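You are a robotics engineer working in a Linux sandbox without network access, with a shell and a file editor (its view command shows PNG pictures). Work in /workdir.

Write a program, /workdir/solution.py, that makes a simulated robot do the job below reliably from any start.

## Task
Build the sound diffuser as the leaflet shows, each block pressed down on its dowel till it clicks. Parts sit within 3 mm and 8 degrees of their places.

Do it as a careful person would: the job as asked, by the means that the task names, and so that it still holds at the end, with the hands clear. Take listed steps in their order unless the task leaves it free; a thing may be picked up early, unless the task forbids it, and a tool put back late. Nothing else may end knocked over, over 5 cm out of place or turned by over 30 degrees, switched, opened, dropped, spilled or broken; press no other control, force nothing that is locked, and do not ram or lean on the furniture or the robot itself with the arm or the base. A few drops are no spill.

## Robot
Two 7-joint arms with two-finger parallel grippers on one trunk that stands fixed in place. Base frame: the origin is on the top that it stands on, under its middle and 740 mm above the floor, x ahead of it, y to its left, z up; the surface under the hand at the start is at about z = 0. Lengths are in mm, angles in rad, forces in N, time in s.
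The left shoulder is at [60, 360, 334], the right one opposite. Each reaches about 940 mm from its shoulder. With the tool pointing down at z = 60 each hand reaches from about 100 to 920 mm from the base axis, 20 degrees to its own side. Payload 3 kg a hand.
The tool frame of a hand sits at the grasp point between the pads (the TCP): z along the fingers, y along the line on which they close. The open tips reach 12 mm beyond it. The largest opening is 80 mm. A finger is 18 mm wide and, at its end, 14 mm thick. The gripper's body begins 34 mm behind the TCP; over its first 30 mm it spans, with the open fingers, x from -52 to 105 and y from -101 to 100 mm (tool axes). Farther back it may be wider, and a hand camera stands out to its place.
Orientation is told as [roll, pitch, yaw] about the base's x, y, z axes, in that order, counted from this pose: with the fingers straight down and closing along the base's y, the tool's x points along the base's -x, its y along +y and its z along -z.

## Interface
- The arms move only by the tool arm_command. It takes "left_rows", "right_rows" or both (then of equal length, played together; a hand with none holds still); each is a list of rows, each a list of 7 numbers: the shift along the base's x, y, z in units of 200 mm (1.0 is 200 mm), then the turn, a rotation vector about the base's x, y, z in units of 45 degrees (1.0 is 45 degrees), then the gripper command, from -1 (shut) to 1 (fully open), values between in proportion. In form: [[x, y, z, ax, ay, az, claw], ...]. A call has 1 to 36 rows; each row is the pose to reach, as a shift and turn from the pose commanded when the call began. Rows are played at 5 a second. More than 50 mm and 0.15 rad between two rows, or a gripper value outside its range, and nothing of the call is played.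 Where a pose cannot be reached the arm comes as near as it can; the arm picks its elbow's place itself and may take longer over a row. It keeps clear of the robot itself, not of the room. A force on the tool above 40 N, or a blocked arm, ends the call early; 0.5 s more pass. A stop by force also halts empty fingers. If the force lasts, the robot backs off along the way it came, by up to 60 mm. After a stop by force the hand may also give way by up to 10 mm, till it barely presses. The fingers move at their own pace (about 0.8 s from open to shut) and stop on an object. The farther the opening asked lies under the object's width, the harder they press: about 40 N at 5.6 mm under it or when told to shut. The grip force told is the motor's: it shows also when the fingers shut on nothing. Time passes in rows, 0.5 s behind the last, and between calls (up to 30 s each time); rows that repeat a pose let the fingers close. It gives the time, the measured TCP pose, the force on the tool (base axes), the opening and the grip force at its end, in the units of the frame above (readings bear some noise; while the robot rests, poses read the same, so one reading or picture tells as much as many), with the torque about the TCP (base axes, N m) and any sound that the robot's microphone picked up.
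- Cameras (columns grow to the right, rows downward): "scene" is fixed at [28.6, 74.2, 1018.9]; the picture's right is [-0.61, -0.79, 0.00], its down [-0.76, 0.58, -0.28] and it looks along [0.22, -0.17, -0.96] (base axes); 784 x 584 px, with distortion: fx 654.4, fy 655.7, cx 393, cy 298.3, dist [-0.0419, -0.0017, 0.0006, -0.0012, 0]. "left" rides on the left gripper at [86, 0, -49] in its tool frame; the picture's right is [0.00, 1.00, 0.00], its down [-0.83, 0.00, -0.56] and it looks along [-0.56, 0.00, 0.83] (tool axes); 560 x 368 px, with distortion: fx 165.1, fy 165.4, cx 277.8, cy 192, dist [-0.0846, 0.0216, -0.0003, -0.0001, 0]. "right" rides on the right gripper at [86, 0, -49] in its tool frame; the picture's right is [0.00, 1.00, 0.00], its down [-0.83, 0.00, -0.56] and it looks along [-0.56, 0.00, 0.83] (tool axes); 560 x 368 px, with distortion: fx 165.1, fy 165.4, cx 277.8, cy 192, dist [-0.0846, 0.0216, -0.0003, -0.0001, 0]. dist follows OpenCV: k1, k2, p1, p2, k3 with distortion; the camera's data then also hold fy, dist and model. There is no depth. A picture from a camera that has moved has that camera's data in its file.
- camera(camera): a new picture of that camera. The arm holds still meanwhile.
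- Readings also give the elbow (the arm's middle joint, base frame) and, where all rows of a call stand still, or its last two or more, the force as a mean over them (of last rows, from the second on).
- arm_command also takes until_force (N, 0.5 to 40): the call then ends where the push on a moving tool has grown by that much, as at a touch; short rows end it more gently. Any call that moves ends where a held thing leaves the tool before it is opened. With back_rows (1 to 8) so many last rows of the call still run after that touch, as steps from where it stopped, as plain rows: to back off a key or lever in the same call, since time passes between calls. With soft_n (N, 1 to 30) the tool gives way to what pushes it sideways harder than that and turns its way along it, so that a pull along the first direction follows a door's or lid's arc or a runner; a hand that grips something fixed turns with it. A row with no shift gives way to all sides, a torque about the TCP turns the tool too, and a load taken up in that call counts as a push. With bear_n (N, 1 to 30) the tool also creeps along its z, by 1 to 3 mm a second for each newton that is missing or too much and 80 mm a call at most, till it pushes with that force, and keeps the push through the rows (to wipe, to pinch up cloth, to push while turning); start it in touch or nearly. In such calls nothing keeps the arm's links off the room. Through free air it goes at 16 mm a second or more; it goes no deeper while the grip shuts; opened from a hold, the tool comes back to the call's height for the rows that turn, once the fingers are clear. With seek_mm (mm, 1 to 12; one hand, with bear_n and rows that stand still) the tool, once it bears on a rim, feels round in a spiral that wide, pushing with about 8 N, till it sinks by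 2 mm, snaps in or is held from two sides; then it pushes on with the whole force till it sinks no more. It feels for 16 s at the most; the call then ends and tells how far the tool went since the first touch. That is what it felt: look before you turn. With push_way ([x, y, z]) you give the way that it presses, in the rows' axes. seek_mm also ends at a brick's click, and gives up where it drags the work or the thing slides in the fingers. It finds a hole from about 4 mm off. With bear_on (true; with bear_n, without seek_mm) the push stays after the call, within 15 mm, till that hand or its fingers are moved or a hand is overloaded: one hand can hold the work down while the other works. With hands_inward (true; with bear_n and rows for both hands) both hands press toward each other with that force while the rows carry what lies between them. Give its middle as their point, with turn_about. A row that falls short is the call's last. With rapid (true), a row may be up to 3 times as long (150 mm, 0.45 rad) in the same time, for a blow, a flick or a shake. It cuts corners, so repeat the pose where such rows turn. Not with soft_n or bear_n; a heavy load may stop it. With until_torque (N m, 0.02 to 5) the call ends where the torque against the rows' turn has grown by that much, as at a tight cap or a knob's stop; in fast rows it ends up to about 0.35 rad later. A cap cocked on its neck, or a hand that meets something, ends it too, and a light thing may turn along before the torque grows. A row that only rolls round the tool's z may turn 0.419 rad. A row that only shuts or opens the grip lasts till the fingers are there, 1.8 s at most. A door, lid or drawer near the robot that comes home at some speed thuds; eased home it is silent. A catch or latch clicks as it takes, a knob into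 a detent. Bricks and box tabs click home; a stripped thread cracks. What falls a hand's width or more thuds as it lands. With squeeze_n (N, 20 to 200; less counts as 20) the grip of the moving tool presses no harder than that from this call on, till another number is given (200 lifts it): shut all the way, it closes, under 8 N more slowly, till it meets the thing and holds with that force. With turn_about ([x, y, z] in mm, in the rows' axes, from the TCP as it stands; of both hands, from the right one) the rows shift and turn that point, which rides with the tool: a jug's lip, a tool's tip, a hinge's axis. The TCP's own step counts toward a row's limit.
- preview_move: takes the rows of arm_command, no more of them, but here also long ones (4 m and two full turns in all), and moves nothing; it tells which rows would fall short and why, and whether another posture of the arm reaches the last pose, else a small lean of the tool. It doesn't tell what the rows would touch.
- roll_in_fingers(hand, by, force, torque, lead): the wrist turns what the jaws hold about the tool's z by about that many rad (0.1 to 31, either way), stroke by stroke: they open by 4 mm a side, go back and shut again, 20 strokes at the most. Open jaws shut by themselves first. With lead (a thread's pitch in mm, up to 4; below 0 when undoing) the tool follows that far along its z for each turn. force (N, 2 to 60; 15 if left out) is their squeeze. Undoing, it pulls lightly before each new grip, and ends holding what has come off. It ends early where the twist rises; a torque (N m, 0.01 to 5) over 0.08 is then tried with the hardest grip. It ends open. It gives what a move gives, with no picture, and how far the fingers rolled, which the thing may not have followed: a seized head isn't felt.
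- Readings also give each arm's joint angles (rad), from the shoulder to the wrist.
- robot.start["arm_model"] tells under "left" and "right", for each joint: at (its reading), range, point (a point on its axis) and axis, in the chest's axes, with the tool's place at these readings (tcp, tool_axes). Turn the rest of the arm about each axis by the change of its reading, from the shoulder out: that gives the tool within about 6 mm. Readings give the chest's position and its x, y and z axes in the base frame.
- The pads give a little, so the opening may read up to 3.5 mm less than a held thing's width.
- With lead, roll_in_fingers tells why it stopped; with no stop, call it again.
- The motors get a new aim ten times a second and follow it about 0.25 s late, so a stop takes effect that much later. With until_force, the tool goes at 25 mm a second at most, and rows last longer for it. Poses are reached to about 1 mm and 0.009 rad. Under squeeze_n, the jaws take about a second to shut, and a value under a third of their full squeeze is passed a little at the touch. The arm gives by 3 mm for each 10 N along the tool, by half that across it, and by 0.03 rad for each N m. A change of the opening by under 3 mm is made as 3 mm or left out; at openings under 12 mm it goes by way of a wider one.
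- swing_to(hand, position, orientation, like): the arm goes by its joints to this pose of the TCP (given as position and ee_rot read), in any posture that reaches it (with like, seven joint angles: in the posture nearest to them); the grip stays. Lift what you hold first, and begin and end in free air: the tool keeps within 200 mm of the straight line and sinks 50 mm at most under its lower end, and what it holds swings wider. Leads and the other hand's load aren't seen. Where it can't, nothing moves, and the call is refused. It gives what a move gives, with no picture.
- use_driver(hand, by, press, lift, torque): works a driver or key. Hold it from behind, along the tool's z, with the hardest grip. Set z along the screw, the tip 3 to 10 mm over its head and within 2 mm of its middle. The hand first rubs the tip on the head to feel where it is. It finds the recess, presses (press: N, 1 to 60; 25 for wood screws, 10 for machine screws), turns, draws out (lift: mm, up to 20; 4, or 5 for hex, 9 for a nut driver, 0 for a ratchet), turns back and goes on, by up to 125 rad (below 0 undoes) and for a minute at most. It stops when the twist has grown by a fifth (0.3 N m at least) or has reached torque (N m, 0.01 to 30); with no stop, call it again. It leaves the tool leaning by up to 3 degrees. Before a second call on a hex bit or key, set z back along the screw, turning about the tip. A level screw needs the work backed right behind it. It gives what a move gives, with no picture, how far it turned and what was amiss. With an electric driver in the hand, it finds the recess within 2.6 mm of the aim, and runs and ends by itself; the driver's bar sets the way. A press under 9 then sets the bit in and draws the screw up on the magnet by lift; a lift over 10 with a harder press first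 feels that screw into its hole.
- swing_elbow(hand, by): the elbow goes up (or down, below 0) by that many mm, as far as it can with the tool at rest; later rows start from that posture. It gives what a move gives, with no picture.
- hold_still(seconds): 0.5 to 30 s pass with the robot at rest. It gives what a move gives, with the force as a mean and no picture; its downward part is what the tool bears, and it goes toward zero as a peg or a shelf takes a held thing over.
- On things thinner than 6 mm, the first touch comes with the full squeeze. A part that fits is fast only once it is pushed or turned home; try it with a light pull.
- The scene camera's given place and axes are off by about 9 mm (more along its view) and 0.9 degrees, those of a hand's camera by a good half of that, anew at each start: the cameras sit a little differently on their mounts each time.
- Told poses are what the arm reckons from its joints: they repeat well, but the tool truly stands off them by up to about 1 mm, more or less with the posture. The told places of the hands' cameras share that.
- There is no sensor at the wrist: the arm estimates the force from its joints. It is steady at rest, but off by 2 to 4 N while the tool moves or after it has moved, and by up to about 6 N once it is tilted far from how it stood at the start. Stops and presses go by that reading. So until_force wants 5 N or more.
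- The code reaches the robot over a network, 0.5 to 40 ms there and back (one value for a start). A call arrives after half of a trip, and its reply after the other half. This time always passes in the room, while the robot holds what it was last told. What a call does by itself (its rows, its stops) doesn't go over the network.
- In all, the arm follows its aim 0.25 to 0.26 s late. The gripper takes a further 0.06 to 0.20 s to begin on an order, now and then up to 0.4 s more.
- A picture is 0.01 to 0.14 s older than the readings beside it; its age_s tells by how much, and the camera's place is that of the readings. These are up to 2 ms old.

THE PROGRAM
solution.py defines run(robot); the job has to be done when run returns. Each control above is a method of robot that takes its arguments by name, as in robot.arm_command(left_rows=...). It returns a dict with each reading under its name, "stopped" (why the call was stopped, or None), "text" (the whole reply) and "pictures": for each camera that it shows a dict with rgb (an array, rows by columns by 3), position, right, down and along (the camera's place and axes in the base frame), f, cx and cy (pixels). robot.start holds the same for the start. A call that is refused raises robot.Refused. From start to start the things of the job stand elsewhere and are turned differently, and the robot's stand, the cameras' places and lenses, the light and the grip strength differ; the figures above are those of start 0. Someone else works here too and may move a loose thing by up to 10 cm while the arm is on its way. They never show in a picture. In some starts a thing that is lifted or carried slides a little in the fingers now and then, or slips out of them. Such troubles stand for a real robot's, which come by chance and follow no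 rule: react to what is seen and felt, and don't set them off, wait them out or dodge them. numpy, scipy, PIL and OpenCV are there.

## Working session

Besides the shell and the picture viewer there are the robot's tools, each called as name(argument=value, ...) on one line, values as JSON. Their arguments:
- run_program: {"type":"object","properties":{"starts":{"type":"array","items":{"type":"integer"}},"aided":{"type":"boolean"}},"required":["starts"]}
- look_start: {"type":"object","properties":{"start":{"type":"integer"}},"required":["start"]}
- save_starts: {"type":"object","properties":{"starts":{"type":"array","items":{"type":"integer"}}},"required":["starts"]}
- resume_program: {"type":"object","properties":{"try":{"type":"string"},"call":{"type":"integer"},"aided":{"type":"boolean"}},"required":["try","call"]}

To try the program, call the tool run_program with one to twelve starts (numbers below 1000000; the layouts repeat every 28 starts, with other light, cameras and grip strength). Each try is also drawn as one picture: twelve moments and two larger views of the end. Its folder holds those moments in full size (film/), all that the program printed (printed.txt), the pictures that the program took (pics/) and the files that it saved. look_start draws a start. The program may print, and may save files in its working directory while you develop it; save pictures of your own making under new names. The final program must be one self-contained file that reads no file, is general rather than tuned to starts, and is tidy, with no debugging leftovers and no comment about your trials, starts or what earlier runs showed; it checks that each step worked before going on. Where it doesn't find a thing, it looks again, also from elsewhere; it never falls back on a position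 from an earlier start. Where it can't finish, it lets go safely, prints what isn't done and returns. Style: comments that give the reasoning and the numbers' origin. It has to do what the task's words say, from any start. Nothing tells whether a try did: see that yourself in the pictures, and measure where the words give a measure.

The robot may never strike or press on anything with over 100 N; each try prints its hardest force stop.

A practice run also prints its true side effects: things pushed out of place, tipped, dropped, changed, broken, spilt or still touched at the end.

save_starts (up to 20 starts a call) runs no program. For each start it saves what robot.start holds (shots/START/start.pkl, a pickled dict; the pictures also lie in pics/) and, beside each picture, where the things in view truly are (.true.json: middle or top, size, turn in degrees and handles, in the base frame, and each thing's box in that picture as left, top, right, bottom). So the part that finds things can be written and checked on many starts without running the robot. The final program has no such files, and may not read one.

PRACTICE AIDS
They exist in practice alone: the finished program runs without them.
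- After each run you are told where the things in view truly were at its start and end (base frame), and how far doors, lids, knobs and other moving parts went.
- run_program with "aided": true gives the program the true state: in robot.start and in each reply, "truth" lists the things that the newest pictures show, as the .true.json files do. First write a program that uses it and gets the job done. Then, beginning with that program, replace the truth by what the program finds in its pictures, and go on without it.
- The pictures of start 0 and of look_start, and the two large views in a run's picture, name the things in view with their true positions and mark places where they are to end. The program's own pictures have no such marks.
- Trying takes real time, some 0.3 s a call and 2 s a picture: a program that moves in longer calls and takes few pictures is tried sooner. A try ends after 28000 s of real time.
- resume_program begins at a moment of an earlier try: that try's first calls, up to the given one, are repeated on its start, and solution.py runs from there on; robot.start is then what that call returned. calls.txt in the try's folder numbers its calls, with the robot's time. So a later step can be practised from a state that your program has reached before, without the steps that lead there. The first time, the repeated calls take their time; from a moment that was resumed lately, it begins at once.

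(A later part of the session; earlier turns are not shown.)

```bash
cd /workdir; cat src/e_job.py
```

```text
# ---------------------------------------------------------------------------------------- the job

# Places of the left hand's camera (x, y, z, yaw and tilt in degrees); the right hand's are their mirror images.
# The overview covers the bench from above, the side views add its near corners from elsewhere.
OVERVIEW = [(340, 330, 390, 0, 25), (290, 0, 420, 0, 25), (290, -130, 380, -60, 20), (170, -60, 340, -90, 10)]
SIDE_VIEWS = [(330, 160, 330, 0, 10), (220, 570, 360, 50, 25)]
LEAFLET_VIEWS = [(300, 0, 330, -90, 25), (300, -150, 330, -120, 25), (330, 100, 330, -60, 25)]
# These are counted from the board's middle and face three ways, which sets the mount's error apart.
AROUND_BOARD = [(0, 60, 250, -90, 10), (50, 0, 250, -160, 10), (-40, 0, 240, 0, 0)]
TOUCH = 10      # N; the force reading is off by up to 6 N while the tool moves
LIKELY = 0.3    # least score of a block that is expected in the pictures, where the hand may shade it
CERTAIN = 0.45  # and of one that is to be added to the list: between stray edges (0.2) and plain view (0.6 and up)


class Builder:
    def __init__(self, robot):
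        self.robot = robot
        self.arms = [Arm(robot, 'right'), Arm(robot, 'left')]
        self.arm = None     # the arm at work; the other one is parked
        self.bench = Bench(self.arms)
        self.grip = None    # the grip by which a block is held just now
        self.hold = None    # and that block, in the tool frame
        self.silent = []    # a cell for each press that gave no click

    # ---- getting about

    def way_out(self):
        """The waypoints to the gate. From a tight place the hand first goes back the way it came, bit by bit."""
        arm, bench, trail = self.arm, self.bench, self.arm.trail[::-1]
        for first in range(0, 150, 5):
            way = bench.route(arm, arm.pose, arm.gate, OPEN_HAND)
            if way and arm.can_follow(way):
                return way
            arm.move(*(bench.raised(pose, OPEN_HAND) for pose in [arm.pose] + trail[first:first + 5]))
        raise Trouble(f'the {arm.name} hand finds no way out')

    def to_gate(self, arm):
        arm.opening = 80.0
        if arm.facing is not None:
            arm.swing_to_gate()
        elif arm is self.arm:
            arm.travel(*self.way_out())
        else:                           # from where it stood at the start
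            arm.travel(arm.pose + UP * max(0, arm.gate[2] - arm.pose[2]), arm.gate)

    def park(self, arm, work=(260, 0)):
        """Reach out to the arm's own side, with the shoulder's narrow side towards the other hand's work."""
        if arm.facing is None:
            self.to_gate(arm)
        facing = arm.bearing(np.array(work))
        # The first joint points at the work or away from it, whichever is nearer to the arm's own side. The
        # upper arm leans away from the work, and the third joint turns the forearm out to the side.
        first = wrap(0.7 - arm.side * facing, np.pi) - 0.7
        lean, third = -0.4 * np.cos(first + arm.side * facing), -np.pi / 2 - first
        parked = np.array([first, lean, third, 1.85 - lean * np.cos(third), 0, 1.3, 0])
        try:
            arm.swing(parked)
        except self.robot.Refused:      # not every posture has a way there
            arm.swing_to_gate()
            arm.swing(parked)
        arm.facing = facing
        if arm is self.arm:
            self.arm = None

    def use(self, arm, work=(260, 0)):
        """Give the bench to this arm. The other's shoulder is in the way of work within 260 mm of its column."""
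        other = next(other for other in self.arms if other is not arm)
        work = np.array(work[:2])
        if other.facing is None or (np.linalg.norm(work - other.shoulder[:2]) < 260
                                    and abs(other.bearing(work) - other.facing) > 0.3):
            self.park(other, work)
        if arm is self.arm:
            self.way_out()      # from where it can get out, it can get anywhere
        else:
            self.to_gate(arm)
            self.arm = arm

    def by_turns(self):
        return sorted(self.arms, key=lambda arm: arm is not self.arm)

    def look_from_any(self, poses):
        """A list with the picture from the first of the poses that the arm gets to, or an empty one."""
        arm = self.arm
        arm.opening = 80.0
        for pose in poses:
            way = self.bench.route(arm, arm.pose, pose, OPEN_HAND)
            if way and arm.can_follow(way):
                arm.travel(*way)
                return [arm.look()]
        return []

    def look_from(self, stations, origin=(0, 0)):
        arm, views = self.arm, []
        for x, y, z, yaw, tilt in stations:
            pose = np.r_[origin[0] + x, origin[1] + arm.side * y, z, np.radians([arm.side * yaw, 0, tilt])]
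            pose[:3] -= tool_axes(pose) @ CAMERA
            views += self.look_from_any([pose])
        if not views:
            raise Trouble(f'the {arm.name} hand cannot get to where it is to look from')
        return views

    # ---- finding things

    def get_bearings(self):
        """Calibrate both cameras on the board, read the leaflet and list the blocks."""
        bench, views = self.bench, []
        for arm in self.arms:
            self.use(arm)
            for stations in (OVERVIEW, SIDE_VIEWS + OVERVIEW, OVERVIEW):
                own = self.look_from(stations)[-len(OVERVIEW):]
                count, place = max((find_dowels(view) for view in own[1:]), key=lambda found: found[0])
                if count > 10:      # more than half of the dowels
                    own += self.look_from(AROUND_BOARD, place)
                    place = calibrate(own[1:], place)
                    if place is not None:
                        break
            else:
                raise Trouble('the backboard was not found')
            views += own
        bench.board = Board(place)
        for arm in self.arms[::-1] + [None]:
            leaflet = read_leaflet(views)
            if leaflet and self.suits_dowels(leaflet[0], views):
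                break
            if arm is None:
                raise Trouble('the leaflet could not be read')
            self.use(arm)
            views += self.look_from(LEAFLET_VIEWS)
        bench.board.design, bench.leaflet = leaflet[0], [leaflet[1]]
        self.list_blocks(views)
        self.survey(views)

    def suits_dowels(self, design, views):
        """Whether the cells that the plan leaves empty are just those without a dowel."""
        board = self.bench.board
        dowels = CELLS @ turn(board.place[2]).T + [*board.place[:2], DOWEL_TOP - 1]
        colours = np.array([view.colour(dowels) + 8 for view in views[-len(AROUND_BOARD):] if view.sees(dowels).all()])
        if not len(colours):
            return True
        warm = np.log(colours[..., 0] / colours[..., 2]).mean(0)
        empty = np.array([kind is None for kind in design])
        return not empty.all() and warm[empty].max(initial=-np.inf) < warm[~empty].min()

    def list_blocks(self, views):
        """The first list of the loose blocks; none has fallen yet, so they all lie level."""
        bench = self.bench
        for kind in reversed(HEIGHT):   # tall ones first, as they hide the low ones
            for block in candidates(views, kind, bench.solids()):
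                if block.score > CERTAIN and bench.lacks(kind) and bench.could_be(block):
                    bench.blocks.append(block)
        for block in bench.blocks:
            find_hole(block, views, bench.solids(block))

    def take_stock(self, views):
        """Follow the board and the blocks; one that has moved by more than a nudge may lie otherwise now."""
        bench, board = self.bench, self.bench.board
        if not (board.follow(closest(views, board.place, 3), [])
                or board.follow(self.look_from(AROUND_BOARD, board.place), [])):
            raise Trouble('the board is not to be seen')
        for block in bench.blocks:
            found = follow(block, views, bench.solids(block))
            if found is None or np.linalg.norm((found.centre - block.centre)[:2]) > 5:
                bench.strike_off(block)
            else:
                block.centre, block.axes = found.centre, found.axes

    def look_around(self, place):
        """Close-ups of a place from all sides; the other arm helps out where one reaches too few of them."""
        views = {}
        for arm, side in itertools.product(self.by_turns(), np.arange(4) * np.pi / 2):
            poses = [] if views.get(side) else self.bench.viewpoints(arm, place, side)
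            if poses and (arm is self.arm or sum(map(len, views.values())) < 3):
                self.use(arm, place)
                views[side] = self.look_from_any(poses)
        return sum(views.values(), [])

    def search(self, kind, views, in_vain):
        """Take close-ups of the likeliest place for a lacking block, and list the block if they bear it out."""
        bench, solids = self.bench, self.bench.solids()
        guesses = candidates(views, kind, solids)
        guesses += [tumbled(views, kind, solids, lost.centre, 130) for lost in bench.lost if lost.kind == kind]
        guess = max(filter(bench.could_be, guesses), default=None,
                    key=lambda g: g.score - 0.3 * sum(np.linalg.norm(g.centre - place) < 30 for place in in_vain))
        if guess is None:
            in_vain.append(np.full(3, np.inf))
            return
        views += self.look_around(guess.centre)
        block = tumbled(views, kind, solids, guess.centre, 45)
        if block.score > CERTAIN and bench.could_be(block):
            find_hole(block, views, solids)
            bench.blocks.append(block)
        else:
            in_vain.append(guess.centre)

    def survey(self, views):
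        """Search for the blocks that the list lacks, from more places if need be, and find the free spots."""
        bench = self.bench
        elsewhere = list(zip(self.by_turns(), (SIDE_VIEWS, SIDE_VIEWS + OVERVIEW)))
        for kind in reversed(HEIGHT):
            in_vain = []
            while bench.lacks(kind) and len(in_vain) < 4:
                if in_vain and elsewhere:
                    arm, stations = elsewhere.pop(0)
                    self.use(arm)
                    views += self.look_from(stations)
                self.search(kind, views, in_vain)
        bench.lost = [block for block in bench.lost if bench.lacks(block.kind)]
        columns = np.array([arm.shoulder[:2] for arm in self.arms])
        corners = np.array([*columns, *(box.centre[:2] for box in [bench.board.slab(), *bench.leaflet, *bench.blocks])])
        spots = flat_spots(views, bench.blocks, bench.solids(), corners)
        # Within 190 mm of a column the hand has no room to turn.
        bench.spots = spots[np.linalg.norm(spots[:, None, :2] - columns, axis=-1).min(1) > 190]

    def find_again(self, block, listed, view):
        """A loose block in a new picture; it is struck off the list if it is gone or has moved."""
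        found = follow(block, [view], self.bench.solids(listed))
        if found is None or np.linalg.norm(found.centre - listed.centre) > 8:
            self.bench.strike_off(listed)
            raise Trouble(f'a {block.kind} block is no longer where it was')
        return found

    def look_for_hole(self, block):
        """Look at the block's ends till it is clear which of them has the hole."""
        ends = [end for end in (block.axes[:, 2], -block.axes[:, 2]) if end[2] > -0.5]
        for arm, end in itertools.product(self.by_turns(), ends):
            if block.sure >= 1:
                return
            poses = self.bench.viewpoints(arm, block.centre + end * block.half[2], np.arctan2(end[1], end[0]))
            if poses:
                self.use(arm, block.centre)
            for view in self.look_from_any(poses):
                seen = self.find_again(block, block, view)
                find_hole(seen, [view], self.bench.solids(block))
                block.axes, block.sure = seen.axes, seen.sure

    # ---- one move

    def checked(self, move):
        """Find the move's waypoints, and ask the robot whether its arm can follow them."""
        grip, arm, route = move.grip, move.grip.arm, self.bench.route
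        move.way_on = route(arm, grip.pose, move.pose, gripper(grip.width) + FITTINGS + [grip.hold])
        if move.way_on is None or not self.bench.within_reach(arm, np.array([grip.pose, move.pose])).all():
            return False
        self.use(arm, grip.pose)
        move.way_in = route(arm, arm.pose, grip.pose, OPEN_HAND)
        if move.way_in is None:
            return False
        way = [*move.way_in, grip.pose, move.way_on[0]]
        if arm.can_follow(way + move.way_on[1:] + [move.pose]):
            return True
        self.bench.failed.append((arm, move.pose if arm.can_follow(way) else grip.pose))
        return False

    def pick(self, move):
        """Go down on the block in stages, with a picture at each, since someone may move it meanwhile."""
        grip, arm, bench = move.grip, self.arm, self.bench
        block, hold, pose = grip.block, grip.hold, grip.pose
        arm.opening = grip.opening
        bench.failed.append((arm, pose))    # till it has worked
        arm.travel(*move.way_in)
        bench.strike_off(block)             # so that it is measured anew if this fails
        over_top = block.top + 10 - placed(gripper(grip.opening)[:4], pose[None]).bottom.min()
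        back = np.r_[turn(*pose[3:5])[:, 2], 0, 0, 0] / np.cos(pose[4])     # upward, along the gripped faces
        for height in (over_top, 0, None):
            block = self.find_again(block, grip.block, arm.look())
            pose = pose_for(hold, block, pose)
            if height is None:
                break
            arm.travel(pose + back * over_top + UP * (arm.pose[2] - pose[2] - over_top))
            if not arm.move(pose + back * height, step=5, until_force=TOUCH) and arm.pose[2] > pose[2] + 2.5:
                raise Trouble(f'the hand met something on its way down to a {block.kind} block')
        if np.linalg.norm(pose[:2] - arm.pose[:2]) > 3.5:
            raise Trouble(f'a {block.kind} block moved between the fingers')
        arm.set_opening(0)
        if abs(arm.read('gripper_width') + 0.5 - grip.width) > 1.5:     # the pads give by about half a millimetre
            arm.set_opening(grip.opening)
            raise Trouble(f'the fingers did not close squarely on a {block.kind} block')
        # The fingers centre the block and square it up; only its place along the pads is left to chance.
        hold.centre = block.held_at(arm.measured()).centre * [1, 0, 1]
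        self.grip, self.hold = grip, hold
        bench.lost.pop()
        bench.failed.pop()

    def drag(self, move):
        """Draw a block along under the shut fingertips; where it ends up has to be seen."""
        grip, arm = move.grip, self.arm
        self.bench.failed.append((arm, grip.pose))
        arm.opening = 80.0
        arm.travel(*move.way_in)
        self.find_again(grip.block, grip.block, arm.look())
        self.bench.strike_off(grip.block)
        arm.set_opening(0)
        arm.move(grip.pose - 5 * UP, step=5, until_force=TOUCH)
        arm.bear(TOUCH)
        arm.move(arm.pose + move.pose - grip.pose, step=4, bear_n=TOUCH, push_way=[0, 0, -1])
        raise Trouble(f'a {grip.block.kind} block had to be dragged into the open')

    def held_block(self):
        pose = self.arm.measured()
        return self.hold.carried(pose[:3], tool_axes(pose))

    def check_hold(self):
        """Take a picture and measure how the block sits in the fingers, where it may slide or swivel."""
        if self.arm.read('gripper_width') < self.grip.width - 10:
            raise Trouble(f'a {self.hold.kind} block slipped out of the fingers')
        view, pose = self.arm.look(), self.arm.measured()
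        found = follow_held(self.held_block(), view, pose)
        if found.score > LIKELY:
            self.hold = found.held_at(pose)
        return view

    def let_go(self, opening):
        """Open, and rise clear. Returns the block as it should now stand."""
        block = self.held_block()
        self.arm.set_opening(opening)
        if self.arm.read('gripper_width') < self.grip.width + 1:    # so small a change may be left out
            self.arm.set_opening(opening + 2)
        self.grip = self.hold = None
        self.arm.move(self.arm.pose + 16 * UP, step=3)      # gently, till the pads are past the block
        self.arm.rise(self.bench.raised(self.arm.pose, OPEN_HAND)[2])
        return block

    def put_down(self, move):
        arm, bench = self.arm, self.bench
        target = move.grip.hold.carried(move.pose[:3], tool_axes(move.pose))
        arm.travel(*move.way_on)
        clear = arm.move(move.pose + UP * 30, step=5, until_force=TOUCH)
        self.check_hold()
        pose = pose_for(self.hold, target, move.pose)
        if clear:   # the last leg aims below the bench and ends at the touch
            arm.travel(pose + UP * (arm.pose[2] - pose[2]))
            arm.move(pose - UP * 8, step=2.5, until_force=TOUCH)
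        if not -6 < self.held_block().bottom - target.bottom < 8:   # a tray's floor is at 4 mm, its rim at 12
            bench.shunned.append(target)
            raise Trouble(f'a {target.kind} block found no flat place to stand')
        bench.shunned += [move.grip.block] * (not move.grip.upright)
        target.centre = self.let_go(move.grip.width + 16).centre
        bench.blocks.append(target)
        bench.blocks[-1] = self.find_again(target, target, arm.look())

    def aim(self, move):
        """The tool's pose with the block on its seat, from one picture of both the block and the board."""
        board = self.bench.board
        view, before = self.check_hold(), board.block(move.cell)
        # The pads must bear on the block's sides with some 5 of their 18 mm, or the push would twist it out.
        pads = (PADS * UP[:3] - self.hold.centre) @ self.hold.axes
        if pads[2] > self.hold.half[2] + 4.5 or np.abs(pads[:2]).max() > 12.5:
            raise Trouble(f'a {self.hold.kind} block has slid too far in the fingers to be pressed')
        seen, seat = board.follow([view], self.bench.blocks + [self.held_block()]), board.block(move.cell)
        if not seen or np.linalg.norm(seat.centre - before.centre) > 18:
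            raise Trouble('the board is no longer where it was')
        sideways = move.grip.hold.carried(move.pose[:3], tool_axes(move.pose)).axes[:, 0] @ seat.axes
        seat.axes = seat.axes @ turn(np.round(np.arctan2(sideways[1], sideways[0]) / (np.pi / 2)) * np.pi / 2)
        # Blur makes the block look slimmer, and so half a pixel farther from the camera than it is.
        seat.centre += 0.7 * turn(move.pose[3])[:, 0]
        return pose_for(self.hold, seat, move.pose)

    def push(self, force):
        """Push straight down up to that force. Returns how far the block then stands above the board."""
        # The arm gives 14 mm at the force limit. At 6 mm/s the force grows by only 5 N while the stop takes effect.
        self.arm.move(self.arm.pose - UP * (self.held_block().bottom - BOARD_TOP + 14), step=1.2, until_force=force)
        return self.held_block().bottom - BOARD_TOP

    def press(self):
        """Push a block that is on its dowel till it clicks. That takes 20 to 27 N; the pads slide from 30 N on."""
        # After a force stop the hand backs off so far that it can tug the catch open again. So it bears down
        # instead, as far as that goes, and in the end keeps a light push on the block while the fingers open.
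        for force in (21, 25, 30):
            if not self.arm.clicked:
                self.arm.bear(force)
        if not self.arm.clicked:
            self.push(TOUCH)
        self.arm.bear(5)

    def insert(self, move):
        """Lower the block between its neighbours, till the dowel is at least 5 mm deep in its hole."""
        arm, board = self.arm, self.bench.board
        dowel = DOWEL_TOP - BOARD_TOP
        # The gap is only 1 mm, so the block passes each neighbour's top 0.7 mm farther from it than its seat is.
        way = [np.r_[0.7 * away, height + past, 0, 0, 0] for height, away in board.rims(move.cell) for past in (5, -3)]
        way += [UP * (dowel + 5), UP * -4]
        arm.travel(*move.way_on)
        seat = self.aim(move)
        arm.travel(seat + way[0] + UP * (arm.pose[2] - seat[2] - way[0][2]))
        arm.move(seat + way[0] + 3 * UP, step=5, until_force=TOUCH)
        for attempt in range(7):
            # If it didn't go in, the aim is off by more than the picture shows: try round about.
            seat = self.aim(move) + np.r_[0.8 * RING[3 * attempt % 8] * (attempt > 0), 0, 0, 0]
            arm.travel(seat + way[0])
            arm.move(*(seat + offset for offset in way[1:]), step=2.5, until_force=12)
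            short = self.held_block().bottom - BOARD_TOP
            if short > dowel + 4 and attempt > 1:       # again on a neighbour's rim: feel for the gap
                arm.bear(14, seek_mm=3)
                short = self.push(12)
            if 5 < short < dowel + 4:                   # on the dowel's chamfer it may just need another push
                short = self.push(16)
            if 5 < short < dowel + 4:                   # on its tip: feel for the hole
                arm.bear(16, seek_mm=3)
                short = self.held_block().bottom - BOARD_TOP
            if short < dowel - 5 or arm.clicked:
                return
            arm.rise(seat[2] + way[0][2])
        move.grip.block.sure = 0    # it may be upside down after all
        raise Trouble(f'a {self.hold.kind} block would not go down on its dowel')

    def leave_seated(self, move):
        """Let go of the pressed block, and count it as seated if it has clicked and is seen in its place."""
        board = self.bench.board
        # The least opening there is: at 42 mm the fingers' backs would spread against the dowels on both sides.
        block = self.let_go(float(self.arm.read('gripper_width')) + 3.2)
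        # A block that is held askew jams on its dowel, and pulling it off would lift the loose board. Let go, it
        # rights itself, to be taken afresh and pressed again. If it stays silent thrice, it had clicked as it fell.
        if not self.arm.clicked and self.silent.count(move.cell) < 2:
            self.silent.append(move.cell)
            seat = board.block(move.cell)
            self.bench.blocks.append(Block(seat.kind, seat.centre + 2 * UP[:3], seat.axes, sure=1))
            raise Trouble(f'a {block.kind} block did not click')
        board.seated.add(move.cell)
        view = self.arm.look()
        board.follow([view], self.bench.blocks)
        if not self.is_seated(move.cell, [view]):
            if not self.arm.clicked:    # with a click it is fast, and it is the board that has to be found
                board.seated.remove(move.cell)
                self.bench.lost.append(block)
            raise Trouble(f'a {block.kind} block is not seen in its place after the press')

    def is_seated(self, cell, views):
        """Whether the pictures show the cell's block within the 3 mm and 8 degrees that the task allows."""
        board = self.bench.board
        block = board.block(cell)
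        others = [board.block(other) for other in board.seated - {cell}] + self.bench.blocks
        found = refine(block, views, others, (1, 1, 1, 1e-3, 1e-3, 0.03))
        return (found.score > LIKELY and np.linalg.norm(found.centre - block.centre) < 3
                and found.axes[:, 0] @ block.axes[:, 0] > np.cos(np.radians(8)))

    def carry(self, move):
        self.bench.failed.append((self.arm, move.pose))     # till it has worked
        self.arm.clicked = False
        if move.cell is None:
            self.put_down(move)
        else:
            if move.cell == self.bench.board.threaded(move.grip.block):
                self.arm.move(self.aim(move), step=2.5, until_force=12)     # it is on its dowel: only square it
            else:
                self.insert(move)
            self.press()
            self.leave_seated(move)
        self.bench.failed.pop()

    def clear_hand(self, at_once=False):
        """After trouble: rise, and put down what the fingers may still hold, on a free spot or at once."""
        arm, bench = self.arm, self.bench
        if self.grip and arm.read('gripper_width') < self.grip.width - 10:
            bench.lost.append(self.held_block())
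            del bench.failed[-1:]   # a slip says nothing against the goal
            self.grip = self.hold = None
        if not self.grip:           # higher than usual, as a fallen block may lie on top of the others
            arm.rise(max(bench.raised(arm.pose, OPEN_HAND)[2], CEILING + 70))
            return
        parts = gripper(self.grip.width) + FITTINGS + [self.hold]
        arm.rise(bench.raised(arm.pose, parts)[2])
        for move in [] if at_once else bench.onto_spots(self.grip, clear_of=[]):
            move.way_on = bench.route(arm, arm.pose, move.pose, parts)
            if move.way_on and arm.can_follow([*move.way_on, move.pose]):
                self.carry(move)
                return
        arm.move(arm.pose - UP * self.held_block().bottom, step=3, until_force=TOUCH)
        bench.lost.append(self.let_go(self.grip.width + 8))

    # ---- the whole

    def advance(self, kind):
        """One move towards the blocks of this kind; any that has fallen onto the board is dealt with first."""
        bench = self.bench
        strays = [block for block in bench.blocks if bench.board.slab(200).gap(block) < 3]
        blocks = [block for block in bench.blocks if block.kind == kind]
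        for block in strays + blocks:
            self.look_for_hole(block)
        for _ in range(2):      # poses that have failed are tried again only if nothing else is left
            moves = itertools.chain(bench.moves([stray for stray in strays if stray.kind == kind]),
                                    bench.moves(strays, clear_of=[]), bench.moves(blocks))
            for move in filter(self.checked, itertools.islice(moves, 150)):
                self.pick(move)
                self.carry(move)
                return
            for move in filter(self.checked, bench.drags(blocks + strays)):
                self.drag(move)
            bench.failed, bench.shunned = [], []
        raise Trouble(f'no {kind} block can be taken')

    def build(self):
        try:
            self.get_bearings()
        except Exception as trouble:
            print(f'{trouble}; looking again')
            self.bench = Bench(self.arms)
            self.get_bearings()
        board, troubles, upset = self.bench.board, 0, False
        for _ in range(100):    # 18 blocks, a few second grips, and ample spare
            kind = next((kind for kind in HEIGHT if board.open_cells(kind)), None)
            if kind is None:
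                return
            try:
                if upset:
                    self.use(self.by_turns()[0])
                    self.clear_hand()
                    views = self.look_from(OVERVIEW)
                    self.take_stock(views)
                    self.survey(views)
                    upset = False
                before = len(board.seated)
                self.advance(kind)
                troubles *= len(board.seated) == before
            except Exception as trouble:    # a refused call or a fit without a solution is met in the same way
                print(f'{trouble}; looking again')
                troubles, upset = troubles + 1, True
                if troubles == 12:          # in a row, without a block seated in between
                    break
        raise Trouble(f'the {kind} blocks could not all be put on')

    def finish(self):
        """Let go, look the work over and take the hands clear. Returns the cells that lack their block."""
        board, views = self.bench.board, []
        for attempt in range(4):
            try:
                if self.arm:
                    self.clear_hand(at_once=attempt > 1)
                    if board and board.design:
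                        views = self.look_from([(0, 0, 330, 0, 10), (0, 0, 330, -90, 10)], board.place)
                    self.park(self.arm)
            except Exception as trouble:
                print(trouble)
        if not board or not board.design:
            return None
        if views:
            board.follow(views, [])
        return [cell for cell, kind in enumerate(board.design)
                if kind and (cell not in board.seated or views and not self.is_seated(cell, views))]


def run(robot):
    builder = Builder(robot)
    try:
        builder.build()
    except Exception as trouble:
        print(f'Stopping: {trouble}.')
    lacking = builder.finish()
    if lacking is None:
        print('Not done: no block is on the board.')
    elif lacking:
        design = builder.bench.board.design
        names = [f'{design[cell]} block in row {cell // 5 + 1}, column {cell % 5 + 1}' for cell in lacking]
        print(f'Not done: {"; ".join(names)}.')
    else:
        print('Done: every block has clicked onto its dowel.')
```

```bash
cd /workdir; cat src/a_geometry.py; grep -il "robot's body" runs/*/printed.txt runs/*/calls.txt; grep -i "robot's body" runs/*/printed.txt runs/*/calls.txt | cut -c1-260
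```

```text
"""Build the sound diffuser: press every block down on its dowel, as the leaflet shows.

The hand cameras survey the bench, calibrate themselves on the backboard, read the leaflet's plan and
list the blocks. Then the blocks go on in the leaflet's steps, one move at a time. Each move is planned
anew from the list: straight onto a dowel where a hand can do that, otherwise to a free spot first (to
stand a block up, to take it better, or to get it out of the way). Whatever doesn't go as planned ends
in a new survey and a new plan.

Lengths are in mm and angles in rad, in the base frame. A pose is [x, y, z, yaw, roll, tilt].
"""
import itertools
from dataclasses import dataclass, field

import cv2
import numpy as np
from scipy import ndimage
from scipy.spatial.transform import Rotation

# The kit's dimensions, as measured on its parts. The leaflet's steps go from the lowest kind of block to the
# tallest, which is also the only order that leaves room for the fingers: the blocks stand just 1 mm apart.
HEIGHT = {'pale': 25.0, 'honey': 50.0, 'red': 75.0, 'dark': 100.0}
SIDE = 38.0
PITCH = 39.0
BOARD_SIZE = (195.0, 220.0)
BOARD_TOP = 20.0
DOWEL_TOP = 34.0
DOWEL_RIMS = ((4.0, DOWEL_TOP - 1.2), (2.8, DOWEL_TOP))    # radius and height of the chamfer's two edges
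# The board's frame has its origin in the middle and x pointing away from the label, which pushes the
# grid 7 mm off centre. Cells are counted as the leaflet draws them: row by row, from the far left.
CELLS = np.array([[7 + (1.5 - row) * PITCH, (2 - column) * PITCH, 0] for row in range(4) for column in range(5)])

DOWN = np.diag([-1.0, 1.0, -1.0])       # the tool's axes when all its angles are zero
UP = np.array([0, 0, 1.0, 0, 0, 0])     # one millimetre upward, as a change of pose
RING = np.array([[np.cos(angle), np.sin(angle), 0] for angle in np.arange(8) * np.pi / 4])
PADS = 2.9                              # the pads' middle lies this far beyond the TCP
CAMERA = np.array([86.0, 0, -49.0])     # the hand camera's place in the tool frame
CAMERA_AXIS = np.array([-0.56, 0, 0.83])    # and the way that it looks
CEILING = BOARD_TOP + HEIGHT['dark'] + 15   # hand and load travel above the tallest block on the board
BENCH = (-40, 560, -560, 590)           # x and y range that is searched: all that the arms can work on


class Trouble(Exception):
    """A step didn't work; the program lets go safely, looks again and plans anew."""


# ---------------------------------------------------------------------------------------- geometry

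def wrap(angle, period=2 * np.pi):
    return (angle + period / 2) % period - period / 2


def unit(vector):
    return vector / (np.linalg.norm(vector, axis=-1, keepdims=True) + 1e-12)


def ramp(value, none, full):
    return np.clip((value - none) / (full - none), 0, 1)


def turn(yaw, roll=0.0, tilt=0.0):
    """In this order the tilt is about the line on which the fingers close, and leaves that line alone."""
    return Rotation.from_euler('ZXY', np.stack(np.broadcast_arrays(yaw, roll, tilt), -1)).as_matrix()


def tool_axes(pose):
    return turn(*pose[..., 3:].T) @ DOWN


def grid(x0, x1, y0, y1, z, step):
    x, y = np.meshgrid(np.arange(x0, x1, step), np.arange(y0, y1, step), indexing='ij')
    return np.stack([x, y, np.full(x.shape, z)], -1).astype(float)


def spaced(waypoints, step, angle):
    """The poses along straight legs through the waypoints, without the first one."""
    poses = []
    for a, b in zip(waypoints, waypoints[1:]):
        skew = 1 + max(abs(a[4]), abs(b[4])) / 2    # with roll, the turns by yaw and by tilt partly add up
        count = max(1, np.linalg.norm(b[:3] - a[:3]) / step, skew * np.linalg.norm(b[3:] - a[3:]) / angle)
        poses.extend(np.linspace(a, b, int(np.ceil(count)) + 1)[1:])
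    return np.array(poses)


def nearest(poses, pose):
    """Which of the poses is nearest to the given one; a radian counts as 100 mm."""
    return np.linalg.norm((poses - pose) * [1, 1, 1, 100, 100, 100], axis=1).argmin()


class Box:
    """A cuboid, or a whole array of them; the columns of axes are its directions."""

    def __init__(self, centre, size, axes=np.eye(3)):
        self.centre, self.half, self.axes = np.array(centre, float), np.array(size, float) / 2, np.array(axes, float)

    def carried(self, origin, axes):
        """This box, given in a frame that has that origin and those axes."""
        return Box(origin + axes @ self.centre, 2 * self.half, axes @ self.axes)

    @property
    def bottom(self):
        return self.centre[..., 2] - (np.abs(self.axes[..., 2, :]) * self.half).sum(-1)

    @property
    def top(self):
        return 2 * self.centre[..., 2] - self.bottom

    def distance(self, points):
        local = ((points - self.centre)[..., None, :] @ self.axes)[..., 0, :]
        return np.linalg.norm(np.maximum(np.abs(local) - self.half, 0), axis=-1)

    def gaps(self, boxes):
        """How far each of an array of boxes is from this one, by the separating axis test."""
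        offset, axes = (boxes.centre - self.centre) @ self.axes, self.axes.T @ boxes.axes
        half = np.broadcast_to(boxes.half, offset.shape)
        gap = (np.abs(offset) - self.half - (np.abs(axes) * half[..., None, :]).sum(-1)).max(-1)
        close = gap < 20    # beyond that the box's own three axes tell enough
        own = axes[close].transpose(0, 2, 1)
        ways = unit(np.concatenate([own, np.cross(np.eye(3)[:, None], own[:, None]).reshape(-1, 9, 3)], 1))
        apart = np.abs(ways @ offset[close][..., None]) - np.abs(ways @ axes[close]) @ half[close][..., None]
        apart = np.where(np.abs(ways).max(-1) > 0.5, apart[..., 0] - np.abs(ways) @ self.half, -np.inf)
        gap[close] = np.maximum(gap[close], apart.max(-1))
        return gap

    def gap(self, box):
        return self.gaps(Box([box.centre], 2 * box.half, [box.axes]))[0]

    def hides(self, eye, points, grow=-0.3):
        """Which points lie behind the box; it is shrunk a little so that its own near edges show."""
        start, ray = (eye - self.centre) @ self.axes, (points - eye) @ self.axes + 1e-9
        a, b = (-self.half - grow - start) / ray, (self.half + grow - start) / ray
        enter, leave = np.minimum(a, b).max(-1), np.maximum(a, b).min(-1)
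        return (enter < leave) & (enter < 1) & (leave > 0)

    def edges(self, step=4.0):
        """Points along the edges, and the edges' directions there."""
        points, ways = [], []
        for k in np.flatnonzero(self.half):
            along = np.linspace(-1, 1, max(2, int(2 * self.half[k] / step)) + 2)[1:-1]
            for a, b in itertools.product(*[(1, -1) if self.half[(k + n) % 3] else (0,) for n in (1, 2)]):
                local = np.roll(np.stack(np.broadcast_arrays(along, a, b), 1), k, 1)
                points.append(self.centre + (local * self.half) @ self.axes.T)
                ways.append(np.tile(self.axes[:, k], (len(along), 1)))
        return np.vstack(points), np.vstack(ways)


class Block(Box):
    """Its z axis runs from the end with the hole to the top."""

    def __init__(self, kind, centre, axes, score=0.0, sure=0.0):
        super().__init__(centre, [SIDE, SIDE, HEIGHT[kind]], axes)
        self.kind = kind
        self.score = score  # how well the pictures bear it out, 0 to 1
        self.sure = sure    # the evidence that the hole is at the end where the axes put it; 1 is one clear look

    def carried(self, origin, axes):
        return Block(self.kind, origin + axes @ self.centre, axes @ self.axes, self.score, self.sure)

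    def held_at(self, pose):
        """The block in the frame of a tool at that pose."""
        axes = tool_axes(pose).T
        return self.carried(-axes @ pose[:3], axes)

    def lid(self):
        """The face that is uppermost."""
        k = np.abs(self.axes[2]).argmax()
        centre = self.centre + self.axes[:, k] * np.sign(self.axes[2, k]) * self.half[k]
        return Box(centre, 2 * self.half * (np.arange(3) != k), self.axes)

    @property
    def level(self):
        return np.abs(self.axes[2]).max() > np.cos(0.02)

    def levelled(self):
        """The block turned by the least angle that makes its uppermost face level."""
        k = np.abs(self.axes[2]).argmax()
        spin = Rotation.align_vectors([UP[:3]], [self.axes[:, k] * np.sign(self.axes[2, k])])[0]
        return Block(self.kind, self.centre, spin.as_matrix() @ self.axes)


def gripper(opening):
    """The fingers' tips and roots, and the gripper's body, in the tool frame; sizes from the hand's outline."""
    fingers = [box for side in (1, -1) for box in (Box([0, side * (opening / 2 + 7), 0], [18, 14, 24]),
                                                   Box([0, side * (opening / 2 + 15), -23], [22, 26, 22]))]
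    return fingers + [Box([0, 0, -69], [45, 200, 69])]


# What else rides on the tool: the wide back of the body, the camera's bracket, stick and housing, the wrist.
FITTINGS = [Box([0, 0, -90], [64, 190, 24]), Box([-26, 0, -60], [54, 36, 30]), Box([50, 0, -75], [50, 30, 28]),
            Box([88, 0, -66], [36, 34, 34]), Box([0, 0, -180], [100, 100, 160])]
OPEN_HAND = gripper(80) + FITTINGS


def placed(parts, poses):
    """The parts of a hand at each of the poses, as one array of boxes (poses by parts)."""
    axes = tool_axes(poses)
    centres = poses[:, None, :3] + np.array([p.centre for p in parts]) @ axes.transpose(0, 2, 1)
    return Box(centres, [2 * p.half for p in parts], axes[:, None] @ np.array([p.axes for p in parts]))


runs/006_start1/printed.txt
runs/027_start69/printed.txt
runs/006_start1/printed.txt:[210, -325, 26] -90 ['X', 'X', 'X', 'X', 'X'] left hand would fall short: row 2, 3 (row 2: the arm would meet the robot's body; short by 57.0 mm and 0.0 rad; no clear posture reaches the last pose from here)
runs/006_start1/printed.txt:[210, -250, 26] -30 ['X', 'X', 'X', 'X', 'ok'] left hand would fall short: row 2, 3 (row 2: the arm would meet the robot's body; short by 21.0 mm and 0.0 rad; no clear posture reaches the last pose from here; it does with the tool t
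runs/006_start1/printed.txt:[210, -250, 26] -45 ['X', 'X', 'X', 'X', 'X'] left hand would fall short: row 2, 3 (row 2: the arm would meet the robot's body; short by 28.0 mm and 0.0 rad; no clear posture reaches the last pose from here; it does with the tool tu
runs/006_start1/printed.txt:[210, -250, 26] -60 ['X', 'X', 'X', 'X', 'X'] left hand would fall short: row 2, 3 (row 2: the arm would meet the robot's body; short by 30.0 mm and 0.0 rad; no clear posture reaches the last pose from here; it does with the tool tu
runs/006_start1/printed.txt:[210, -250, 26] 15 ['X', 'X', 'X', 'X', 'ok'] left hand would fall short: row 2, 3 (row 2: the arm would meet the robot's body; short by 18.0 mm and 0.0 rad; no clear posture reaches the last pose from here; it does with the tool tu
runs/006_start1/printed.txt:[210, -250, 26] 30 ['X', 'X', 'X', 'X', 'ok'] left hand would fall short: row 2, 3 (row 2: the arm would meet the robot's body; short by 22.0 mm and 0.0 rad; no clear posture reaches the last pose from here; it does with the tool tu
runs/027_start69/printed.txt:the left hand stopped on its way (stopped in row 25 (left hand): the arm was blocked (arm near the robot's body); the commanded pose is now the measured one); looking again
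```

```bash
cd /workdir; for s in 61 62 63 64 65 66 67 68 69 70 71 72; do echo "== $s"; cut -c1-220 runs/027_start$s/printed.txt; done; grep -rl "blocked" runs/*/ --include=*.txt --include=*.log 2>/dev/null | head -30; ls runs/026_start38 | head; cat src/debug.py
```

```text
== 61
a dark block did not click; looking again
Done: every block has clicked onto its dowel.
== 62
Done: every block has clicked onto its dowel.
== 63
a pale block is no longer where it was; looking again
Done: every block has clicked onto its dowel.
== 64
a block slipped out of the fingers; looking again
a block slipped out of the fingers; looking again
a block slipped out of the fingers; looking again
a red block is no longer where it was; looking again
a block slipped out of the fingers; looking again
a honey block found no flat place to stand; looking again
a honey block found no flat place to stand; looking again
a honey block found no flat place to stand; looking again
a honey block found no flat place to stand; looking again
a honey block is no longer where it was; looking again
Done: every block has clicked onto its dowel.
== 65
a honey block is no longer where it was; looking again
Done: every block has clicked onto its dowel.
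== 66
the hand met something on its way down to a honey block; looking again
Done: every block has clicked onto its dowel.
== 67
a honey block is no longer where it was; looking again
Done: every block has clicked onto its dowel.
== 68
it found no way there; nothing moved; looking again
Done: every block has clicked onto its dowel.
== 69
the hand met something on its way down to a pale block; looking again
the hand met something on its way down to a pale block; looking again
the left hand stopped on its way (stopped in row 25 (left hand): the arm was blocked (arm near the robot's body); the commanded pose is now the measured one); looking again
Done: every block has clicked onto its dowel.
== 70
a block slipped out of the fingers; looking again
a pale block found no flat place to stand; looking again
a block slipped out of the fingers; looking again
a block slipped out of the fingers; looking again
Done: every block has clicked onto its dowel.
== 71
a block slipped out of the fingers; looking again
a block slipped out of the fingers; looking again
Done: every block has clicked onto its dowel.
== 72
a block slipped out of the fingers; looking again
Done: every block has clicked onto its dowel.
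runs/016_start0/trace.txt
runs/016_start0/printed.txt
runs/019_start25/trace.txt
runs/019_start25/printed.txt
runs/026_start38/trace.txt
runs/027_start69/printed.txt
calls.pkl
calls.txt
film
film.png
pics
pics.pkl
printed.txt
solution.py
trace.txt


# ======== development logging
import pickle as _pk, time as _tm, copy as _cp, sys as _sys, traceback as _tb
np.set_printoptions(precision=2, suppress=True, linewidth=200)
_LOG, _PICS, _B = open('trace.txt', 'w'), [], [None]
def _p(*a): print(*a, file=_LOG, flush=True)
def _wrap(cls, name, after):
    f = getattr(cls, name)
    def g(self, *a, **k):
        t = _tm.process_time(); r = f(self, *a, **k); after(self, r, _tm.process_time() - t, *a, **k); return r
    setattr(cls, name, g)
def _play(s, r, t, poses, **k):
    extra = [l for l in s.reply['text'].split('\n') if l.startswith('heard') or 'reach' in l or 'went since' in l]
    _p('   %6.1f %s' % (s.reply['time'], s.name[0]), len(poses), poses[-1], k or '', 'err', (s.measured() - poses[-1])[:4] * [1, 1, 1, 57.3], 'F', s.read('contact_force'), 'w', s.read('gripper_width'), (s.reply['stopped'] or '')[11:90].replace('the force on the tool changed by as much as was asked; the c', 'F').replace(' hand', ''), extra or '')
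_wrap(Arm, 'play', _play)
_wrap(Arm, 'swing', lambda s, r, t, a: _p('   swing', s.name, a, s.read('joint angles'), s.reply['stopped']))
def _look(s):
    r = s.robot.camera(camera=s.name); picture = r['pictures'][s.name]; 'heard' in r['text'] and _p('CAMHEARD', r['text']); pose = s.measured(); b = _B[0]
    _PICS.append(dict(pic=picture, pose=pose, width=float(s.read('gripper_width')), arm=s.name, cal=s.calibration, truth=r.get('truth'), by=_sys._getframe(1).f_code.co_name, up=_sys._getframe(2).f_code.co_name,
                      board=_cp.deepcopy(b.bench.board), blocks=_cp.deepcopy(b.bench.blocks), hold=_cp.deepcopy(b.hold), leaflet=b.bench.leaflet, spots=b.bench.spots, time=s.reply['time']))
    _p('   pic', len(_PICS) - 1, _PICS[-1]['by'])
    v = View(picture, s.calibration, [part.carried(pose[:3], tool_axes(pose)) for part in gripper(s.read('gripper_width'))]); v.index = len(_PICS) - 1
    return v
Arm.look = _look
def _can(s, waypoints):
    t = s.robot.preview_move(**s.rows(spaced([s.pose, *waypoints], 200, 0.8)[:36]))['text']
    if not t.startswith('every'): _p('   PREVIEW', s.name, np.array(waypoints).round(2).tolist(), s.read('joint angles'), t[25:200])
    return t.startswith('every row is in reach')
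Arm.can_follow = _can
_lg = Builder.let_go
def _let(s, opening):
    if s.arm.clicked and opening < 42.5:
        b = s.held_block(); v = s.arm.look(); ax = tool_axes(s.arm.measured()); bd = _cp.deepcopy(s.bench.board)
        f = _refine(b, [v], [], (1, 0.7, 1, 0.003, 0.008, 0.003), ax); _bf(bd, [v], s.bench.blocks + [f]); c = _M[0].cell
        flat = turn(s.arm.pose[3]) @ DOWN
        _p('  BIAS', s.arm.name, b.kind, 'tilt %.2f' % s.arm.pose[5], 'kin', (b.centre - bd.block(c).centre) @ flat, 'pic', (f.centre - bd.block(c).centre) @ flat, '%.2f' % f.score)
    return _lg(s, opening)
Builder.let_go = _let; _bf = Board.follow; _M = [None]
_follow = follow
def follow(block, view, others):
    r = _follow(block, view, others)
    if r is None: _p('  follow GONE', block.kind, block.centre)
    else: _p('  follow', r.kind, r.centre, 'd', r.centre - block.centre, 'score %.2f sure %.1f' % (r.score, r.sure), 'hidden' * (r is block))
    return r
_held = Block.held_at
def _hold(s, r, t): _p('  hold', s.hold.centre, 'pitch %.2f' % np.degrees(wrap(np.arctan2(*s.hold.axes[[0, 2], int(np.abs(s.hold.axes[1]).argmin())]), np.pi / 2)), 'score %.2f' % s.hold.score)
_last = [0]; _refine = refine
def refine(*a, **k):
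    r = _refine(*a, **k); _last[0] = r.score; return r
_wrap(Builder, 'check_hold', _hold)
_wrap(Board, 'search', lambda s, r, t, v, m, reach, n: _p('  search', reach, r[0] * [1, 1, 57.3], '%.2f %.1fs' % (r[1], t)))
_wrap(Board, 'follow', lambda s, r, t, *a: _p('  board', s.place * [1, 1, 57.3], r, '%.1fs' % t))
_wrap(Builder, 'is_seated', lambda s, r, t, c, v: _p('  seated', c, r, '%.2f' % _last[0]))
_wrap(Builder, 'take_stock', lambda s, r, t, v: _p('  lost', [(b.kind, b.centre.round()) for b in s.bench.lost]))
def _truth(b):
    T = [t for p in _PICS[-4:] for t in p['truth'] or [] if t['name'].startswith(b.kind) and 'block' in t['name']]
    if not T: return ''
    c = [np.r_[t['centre'][:2], np.mean(t['foot_top_z'])] for t in T]; k = np.linalg.norm(np.array(c) - b.centre, axis=1).argmin()
    return 'TRUE d %s tilt %s' % (c[k] - b.centre, T[k]['tilt'])
_tumbled = tumbled
def tumbled(views, kind, known, near, reach):
    t = _tm.process_time(); b = _tumbled(views, kind, known, near, reach)
    _p('  tumbled', kind, 'pics', len(_PICS), 'n', len(views), near, reach, '->', b.centre, 'tilt %.0f lean %.0f score %.2f' % (np.degrees(np.arccos(min(1, abs(b.axes[2, 2])))), np.degrees(np.arccos(min(1, np.abs(b.axes[2]).max()))), b.score), '%.0fs' % (_tm.process_time() - t), _truth(b))
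    _CALLS.append(dict(views=[v.index for v in views], kind=kind, known=_cp.deepcopy(known), near=near, reach=reach, found=_cp.deepcopy(b), pics=len(_PICS)))
    return b
_CALLS = []
_carry = Builder.carry; _rng = [None]; DROP = 0.0
def _drop(s, move):
    if _rng[0] is None: _rng[0] = np.random.default_rng(int(abs(s.robot.start['left_position'][0]) * 1000 + abs(s.bench.board.place[0]) * 1000))
    rng, arm = _rng[0], s.arm
    if _sys._getframe(1).f_code.co_name == 'advance' and rng.random() < DROP and len(_DROPS) < 10:
        poses = spaced([arm.pose, *[w for w in move.way_on for _ in range(2)], move.pose + UP * 16], 40, 0.13)
        mode = rng.random(); n = len(spaced([arm.pose, *[w for w in move.way_on for _ in range(2)]], 40, 0.13))
        k = min(n, rng.integers(3, 10)) if mode < 0.5 else rng.integers(3, n + 1) if mode < 0.8 else rng.integers(n, len(poses) + 1)
        poses = poses[:k + 1][:36]; rows = arm.rows(poses); key = next(iter(rows))
        if k >= n: rows[key] += [rows[key][-1][:] for _ in range(min(3, 36 - len(poses)))]
        for row in rows[key][-2:]: row[6] = (move.grip.width + 8) / 40 - 1
        arm.reply = s.robot.arm_command(**rows); arm.pose = arm.measured(); arm.set_opening(move.grip.width + 8)
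        _p('DROP', move.grip.block.kind, 'row', k, n, 'at', s.held_block().centre); _DROPS.append(1)
        arm.move(arm.pose + UP * 25); s.bench.lost.append(s.held_block()); s.grip = s.hold = None
        raise Trouble('test drop')
    return _carry(s, move)
_DROPS = []; Builder.carry = _drop
_wrap(Builder, 'survey', lambda s, r, t, v: _p('STOCK', [s.bench.lacks(k) for k in HEIGHT], len(v), '%.0fs' % t, ' '.join('%s(%d,%d,%d)%s%.2f/%.1f' % (b.kind[0], *b.centre, '' if b.axes[2, 2] > .9 else 'L' if b.axes[2, 2] > -.9 else 'U', b.score, b.sure) for b in s.bench.blocks)))
_pick = Builder.pick; _T = [0]
def _pk2(s, m):
    _M[0] = m; g = m.grip; _p('MOVE', g.arm.name, g.block.kind, g.block.centre, g.pose, g.opening, '->', m.cell, m.pose, 'cost %.1f' % g.cost, 'cpu %.0f' % _tm.process_time()); return _pick(s, m)
Builder.pick = _pk2
_init = Builder.__init__
def _i(s, r): _B[0] = s; _init(s, r)
Builder.__init__ = _i
_ti = Trouble.__init__
def _t(s, *a): _p('TROUBLE', *a); _ti(s, *a)
Trouble.__init__ = _t
_run = run
def run(robot):
    try: _run(robot)
    finally: _pk.dump(_flat(_PICS), open('pics.pkl', 'wb')); _pk.dump(_flat(_CALLS), open('calls.pkl', 'wb'))
def _flat(o):
    if isinstance(o, (Box, Board, Calibration)): return {'__': type(o).__name__, **_flat(vars(o))}
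    if isinstance(o, dict): return {k: _flat(v) for k, v in o.items()}
    if isinstance(o, list): return [_flat(v) for v in o]
    return o
_print = print
def print(*a, **k):
    e = _sys.exc_info()[1]
    if e is not None and not isinstance(e, Trouble) and 'file' not in k: _print('EXC', _tb.format_exc(), file=_LOG, flush=True); _print('EXC!')
    _print(*a, **k)
_press = Builder.press; MUTE = 0.0; _mr = np.random.default_rng(1)
def _pr(s):
    if not s.arm.clicked and _mr.random() < MUTE: _p('MUTE'); return
    return _press(s)
Builder.press = _pr
RESUME = None
if RESUME is not None:
    _i0 = Builder.__init__
    def _i2(s, r):
        _i0(s, r)
        for a in s.arms: a.facing = 0.0
    Builder.__init__ = _i2
    _lb = Builder.list_blocks
    def _lb2(s, v): s.bench.board.seated = set(RESUME); _lb(s, v)
    Builder.list_blocks = _lb2
```

```bash
cd /workdir; cat dev/mc.py; cat dev/fp.py; ls dev; head -5 runs/027_start69/calls.txt; cat /tmp/q4.py 2>/dev/null
```

```text
from o1 import *
import copy
def builder(state):
    B=Builder(Fake); b=B.bench; b.board,b.leaflet,b.blocks,b.spots=copy.deepcopy(state[:4])
    for a in B.arms: a.can_follow=lambda w:True; a.facing=0
    def use(arm,work=None):
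        if arm is not B.arm: B.arms[0].facing=B.arms[1].facing=0; arm.facing=None; B.arm=arm; arm.pose=np.array([420,arm.side*560,400,arm.side*.5,0,0])
    B.use=use; B.look_for_hole=lambda b:0; B.txt=[]
    def carry(m):
        g=m.grip; b.blocks.remove(g.block); d='%s%s(%d,%d)%d'%(g.arm.name[0].upper(),g.block.kind[0],*g.block.centre[:2],round(np.degrees(g.pose[5])))
        if m.cell is None:
            n=g.hold.carried(m.pose[:3],tool_axes(m.pose)); b.blocks.append(n); B.txt.append(d+'>(%d,%d%s)%d%s'%(*n.centre[:2],'^'*int(n.bottom>20),round(np.degrees(m.pose[5])),'' if g.upright else 'L'))
            b.shunned+=[g.block]*(not g.upright)
            if g.block is B.track: B.track=n
        else:
            b.board.seated.add(m.cell); B.txt.append(d)
            if g.block is B.track: B.track=None
        g.arm.pose=m.way_on[-1]
    B.pick=lambda m:0; B.carry=carry; B.track=None
    def shove(m):
        k=m.grip.block; sh=(m.pose-m.grip.pose)[:3]; n=k.carried(sh,np.eye(3)); b.blocks=b.others(k)+[n]; B.txt.append('DRAG%s%s%.2f'%(m.grip.arm.name[0],sh[:2].round(),m.pose[5]))
        if k is B.track: B.track=n
        raise Trouble('drag')
    B.drag=shove
    return B
def kind_of(B): return next((k for k in HEIGHT if B.bench.board.open_cells(k)),None)
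def states(s):
    f=f'../data/states{s}.pkl'
    if os.path.exists(f): return pickle.load(open(f,'rb'))
    B=builder(pickle.load(open(f'../data/bench/{s}.pkl','rb'))); b=B.bench; out=[]
    while kind_of(B) and len(out)<30:
        out.append(copy.deepcopy((b.board,b.leaflet,b.blocks,b.spots)))
        try: B.advance(kind_of(B))
        except Trouble: print('STUCK'); break
    print(s,len(out),*[t for t in B.txt if '>' in t],flush=True); pickle.dump(out,open(f,'wb')); return out
def case(s,seed):
    S=states(s); rng=np.random.default_rng([s,seed]); B=builder(S[rng.integers(len(S))]); b=B.bench; kind=kind_of(B)
    blk=rng.choice([x for x in b.blocks if x.kind==kind]); b.blocks.remove(blk)
    while True:
        tilt=rng.choice([0,np.pi/2,np.pi],p=[.45,.3,.25] if kind=='pale' else [.15,.75,.1])
        xy=blk.centre[:2]+(b.board.place[:2]-blk.centre[:2])*rng.uniform(0,1)+rng.normal(0,45,2)
        n=Block(kind,[*xy,0],turn(rng.uniform(0,6.3),0,tilt),sure=2); n.centre[2]=2-n.bottom
        under=[o for o in b.board.blocks()+[b.board.slab(34)] if o.gap(Box(n.centre,n.half*2+400*(np.abs(n.axes[2])>.9),n.axes))<0]
        if under:
            top=max(o.top for o in under)
            if not any(o.top>top-1 and o.distance(np.r_[xy,top-1])<3 for o in under): continue
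            n.centre[2]+=top-2+.2
        if all(o.gap(n)>0 for o in b.solids()+MAST) and all(np.linalg.norm(xy-a.shoulder[:2])>135 for a in B.arms): break
    b.blocks.append(n); B.track=n
    return B,n
if __name__=='__main__':
  for s in map(int,sys.argv[2:]):
    for seed in range(*map(int,sys.argv[1].split(':'))):
        B,n=case(s,seed); t=time.time(); res='ok'; k=len(B.bench.board.seated)
        while B.track is not None:
            if len(B.txt)>10: res='LOOP'; break
            try: B.advance(kind_of(B))
            except Trouble as e:
                if str(e)!='drag': res='STUCK' ; break
        print(s,seed,res,n.kind,n.centre.round(),'ULD'[int(round(1-n.axes[2,2]))],k,'%ds'%(time.time()-t),*B.txt,flush=True)
import sys,json,glob,os,numpy as np
from scipy.spatial.transform import Rotation
np.set_printoptions(precision=0,suppress=True,linewidth=200)
def pics(run):
    F=sorted(glob.glob(f'/workdir/runs/{run}/pics/*.json'),key=lambda f:int(os.path.basename(f).split('_')[0]))
    return [(os.path.basename(f)[:-5],json.load(open(f))) for f in F if 'true' not in f]
if __name__=='__main__':
    calls=[l.split() for l in open(f'/workdir/runs/{sys.argv[1]}/calls.txt')]
    cams=[c for c in calls if c[3]=='camera']; P=[p for p in pics(sys.argv[1]) if not p[0].startswith('000')]
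    print(len(cams),len(P))
    for c,(n,j) in list(zip(cams,P))[int(sys.argv[2]):int(sys.argv[3])]:
        r,d,a=(np.array(j[k]) for k in ('right','down','along')); y=r; x=-.83*d-.56*a; z=-.56*d+.83*a
        tcp=np.array(j['position'])-86*x+49*z
        ang=Rotation.from_matrix(np.array([x,y,z]).T@np.diag([-1,1,-1])).as_euler('ZXY',degrees=True)
        print(c[0],c[1],n,tcp,ang)
ac.py
b1.py
c1.py
c2.py
c3.py
c3l.py
c4.py
c5.py
c6.py
c7.py
cl.py
d1.py
d2.py
d3.py
d4.py
data.py
f1.py
fin.py
fp.py
g1.py
g2.py
h1.py
h2.py
h3.py
h4.py
kin.py
lp.py
main.py
mc.py
mc2.py
nc.py
o1.py
o2.py
o3.py
o4.py
o5.py
o6.py
o7.py
o8.py
p1.py
p2.py
p3.py
r1.py
rg.py
s1.py
s2.py
s3.py
st.py
t1.py
t10.py
t11.py
t12.py
t2.py
t3.py
t4.py
t5.py
t6.py
t7.py
t8.py
t9.py
1 3.1 s arm_command
2 7.5 s swing_to
3 11.7 s arm_command
4 11.7 s preview_move
5 14.2 s arm_command
import os,sys; os.chdir('/workdir/dev'); sys.path.insert(0,'.')
if sys.argv[1]=='old': sys.path.insert(0,'/tmp/old')
from mc import *
import main; print(main.__file__)
for s in (3,9,20):
    B,views=setup(s)
    B=builder((B.bench.board,B.bench.leaflet,B.bench.blocks,B.bench.spots))
    try:
        while kind_of(B): B.advance(kind_of(B))
    except Trouble as e: print('STUCK',e)
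    print(*B.txt)
```

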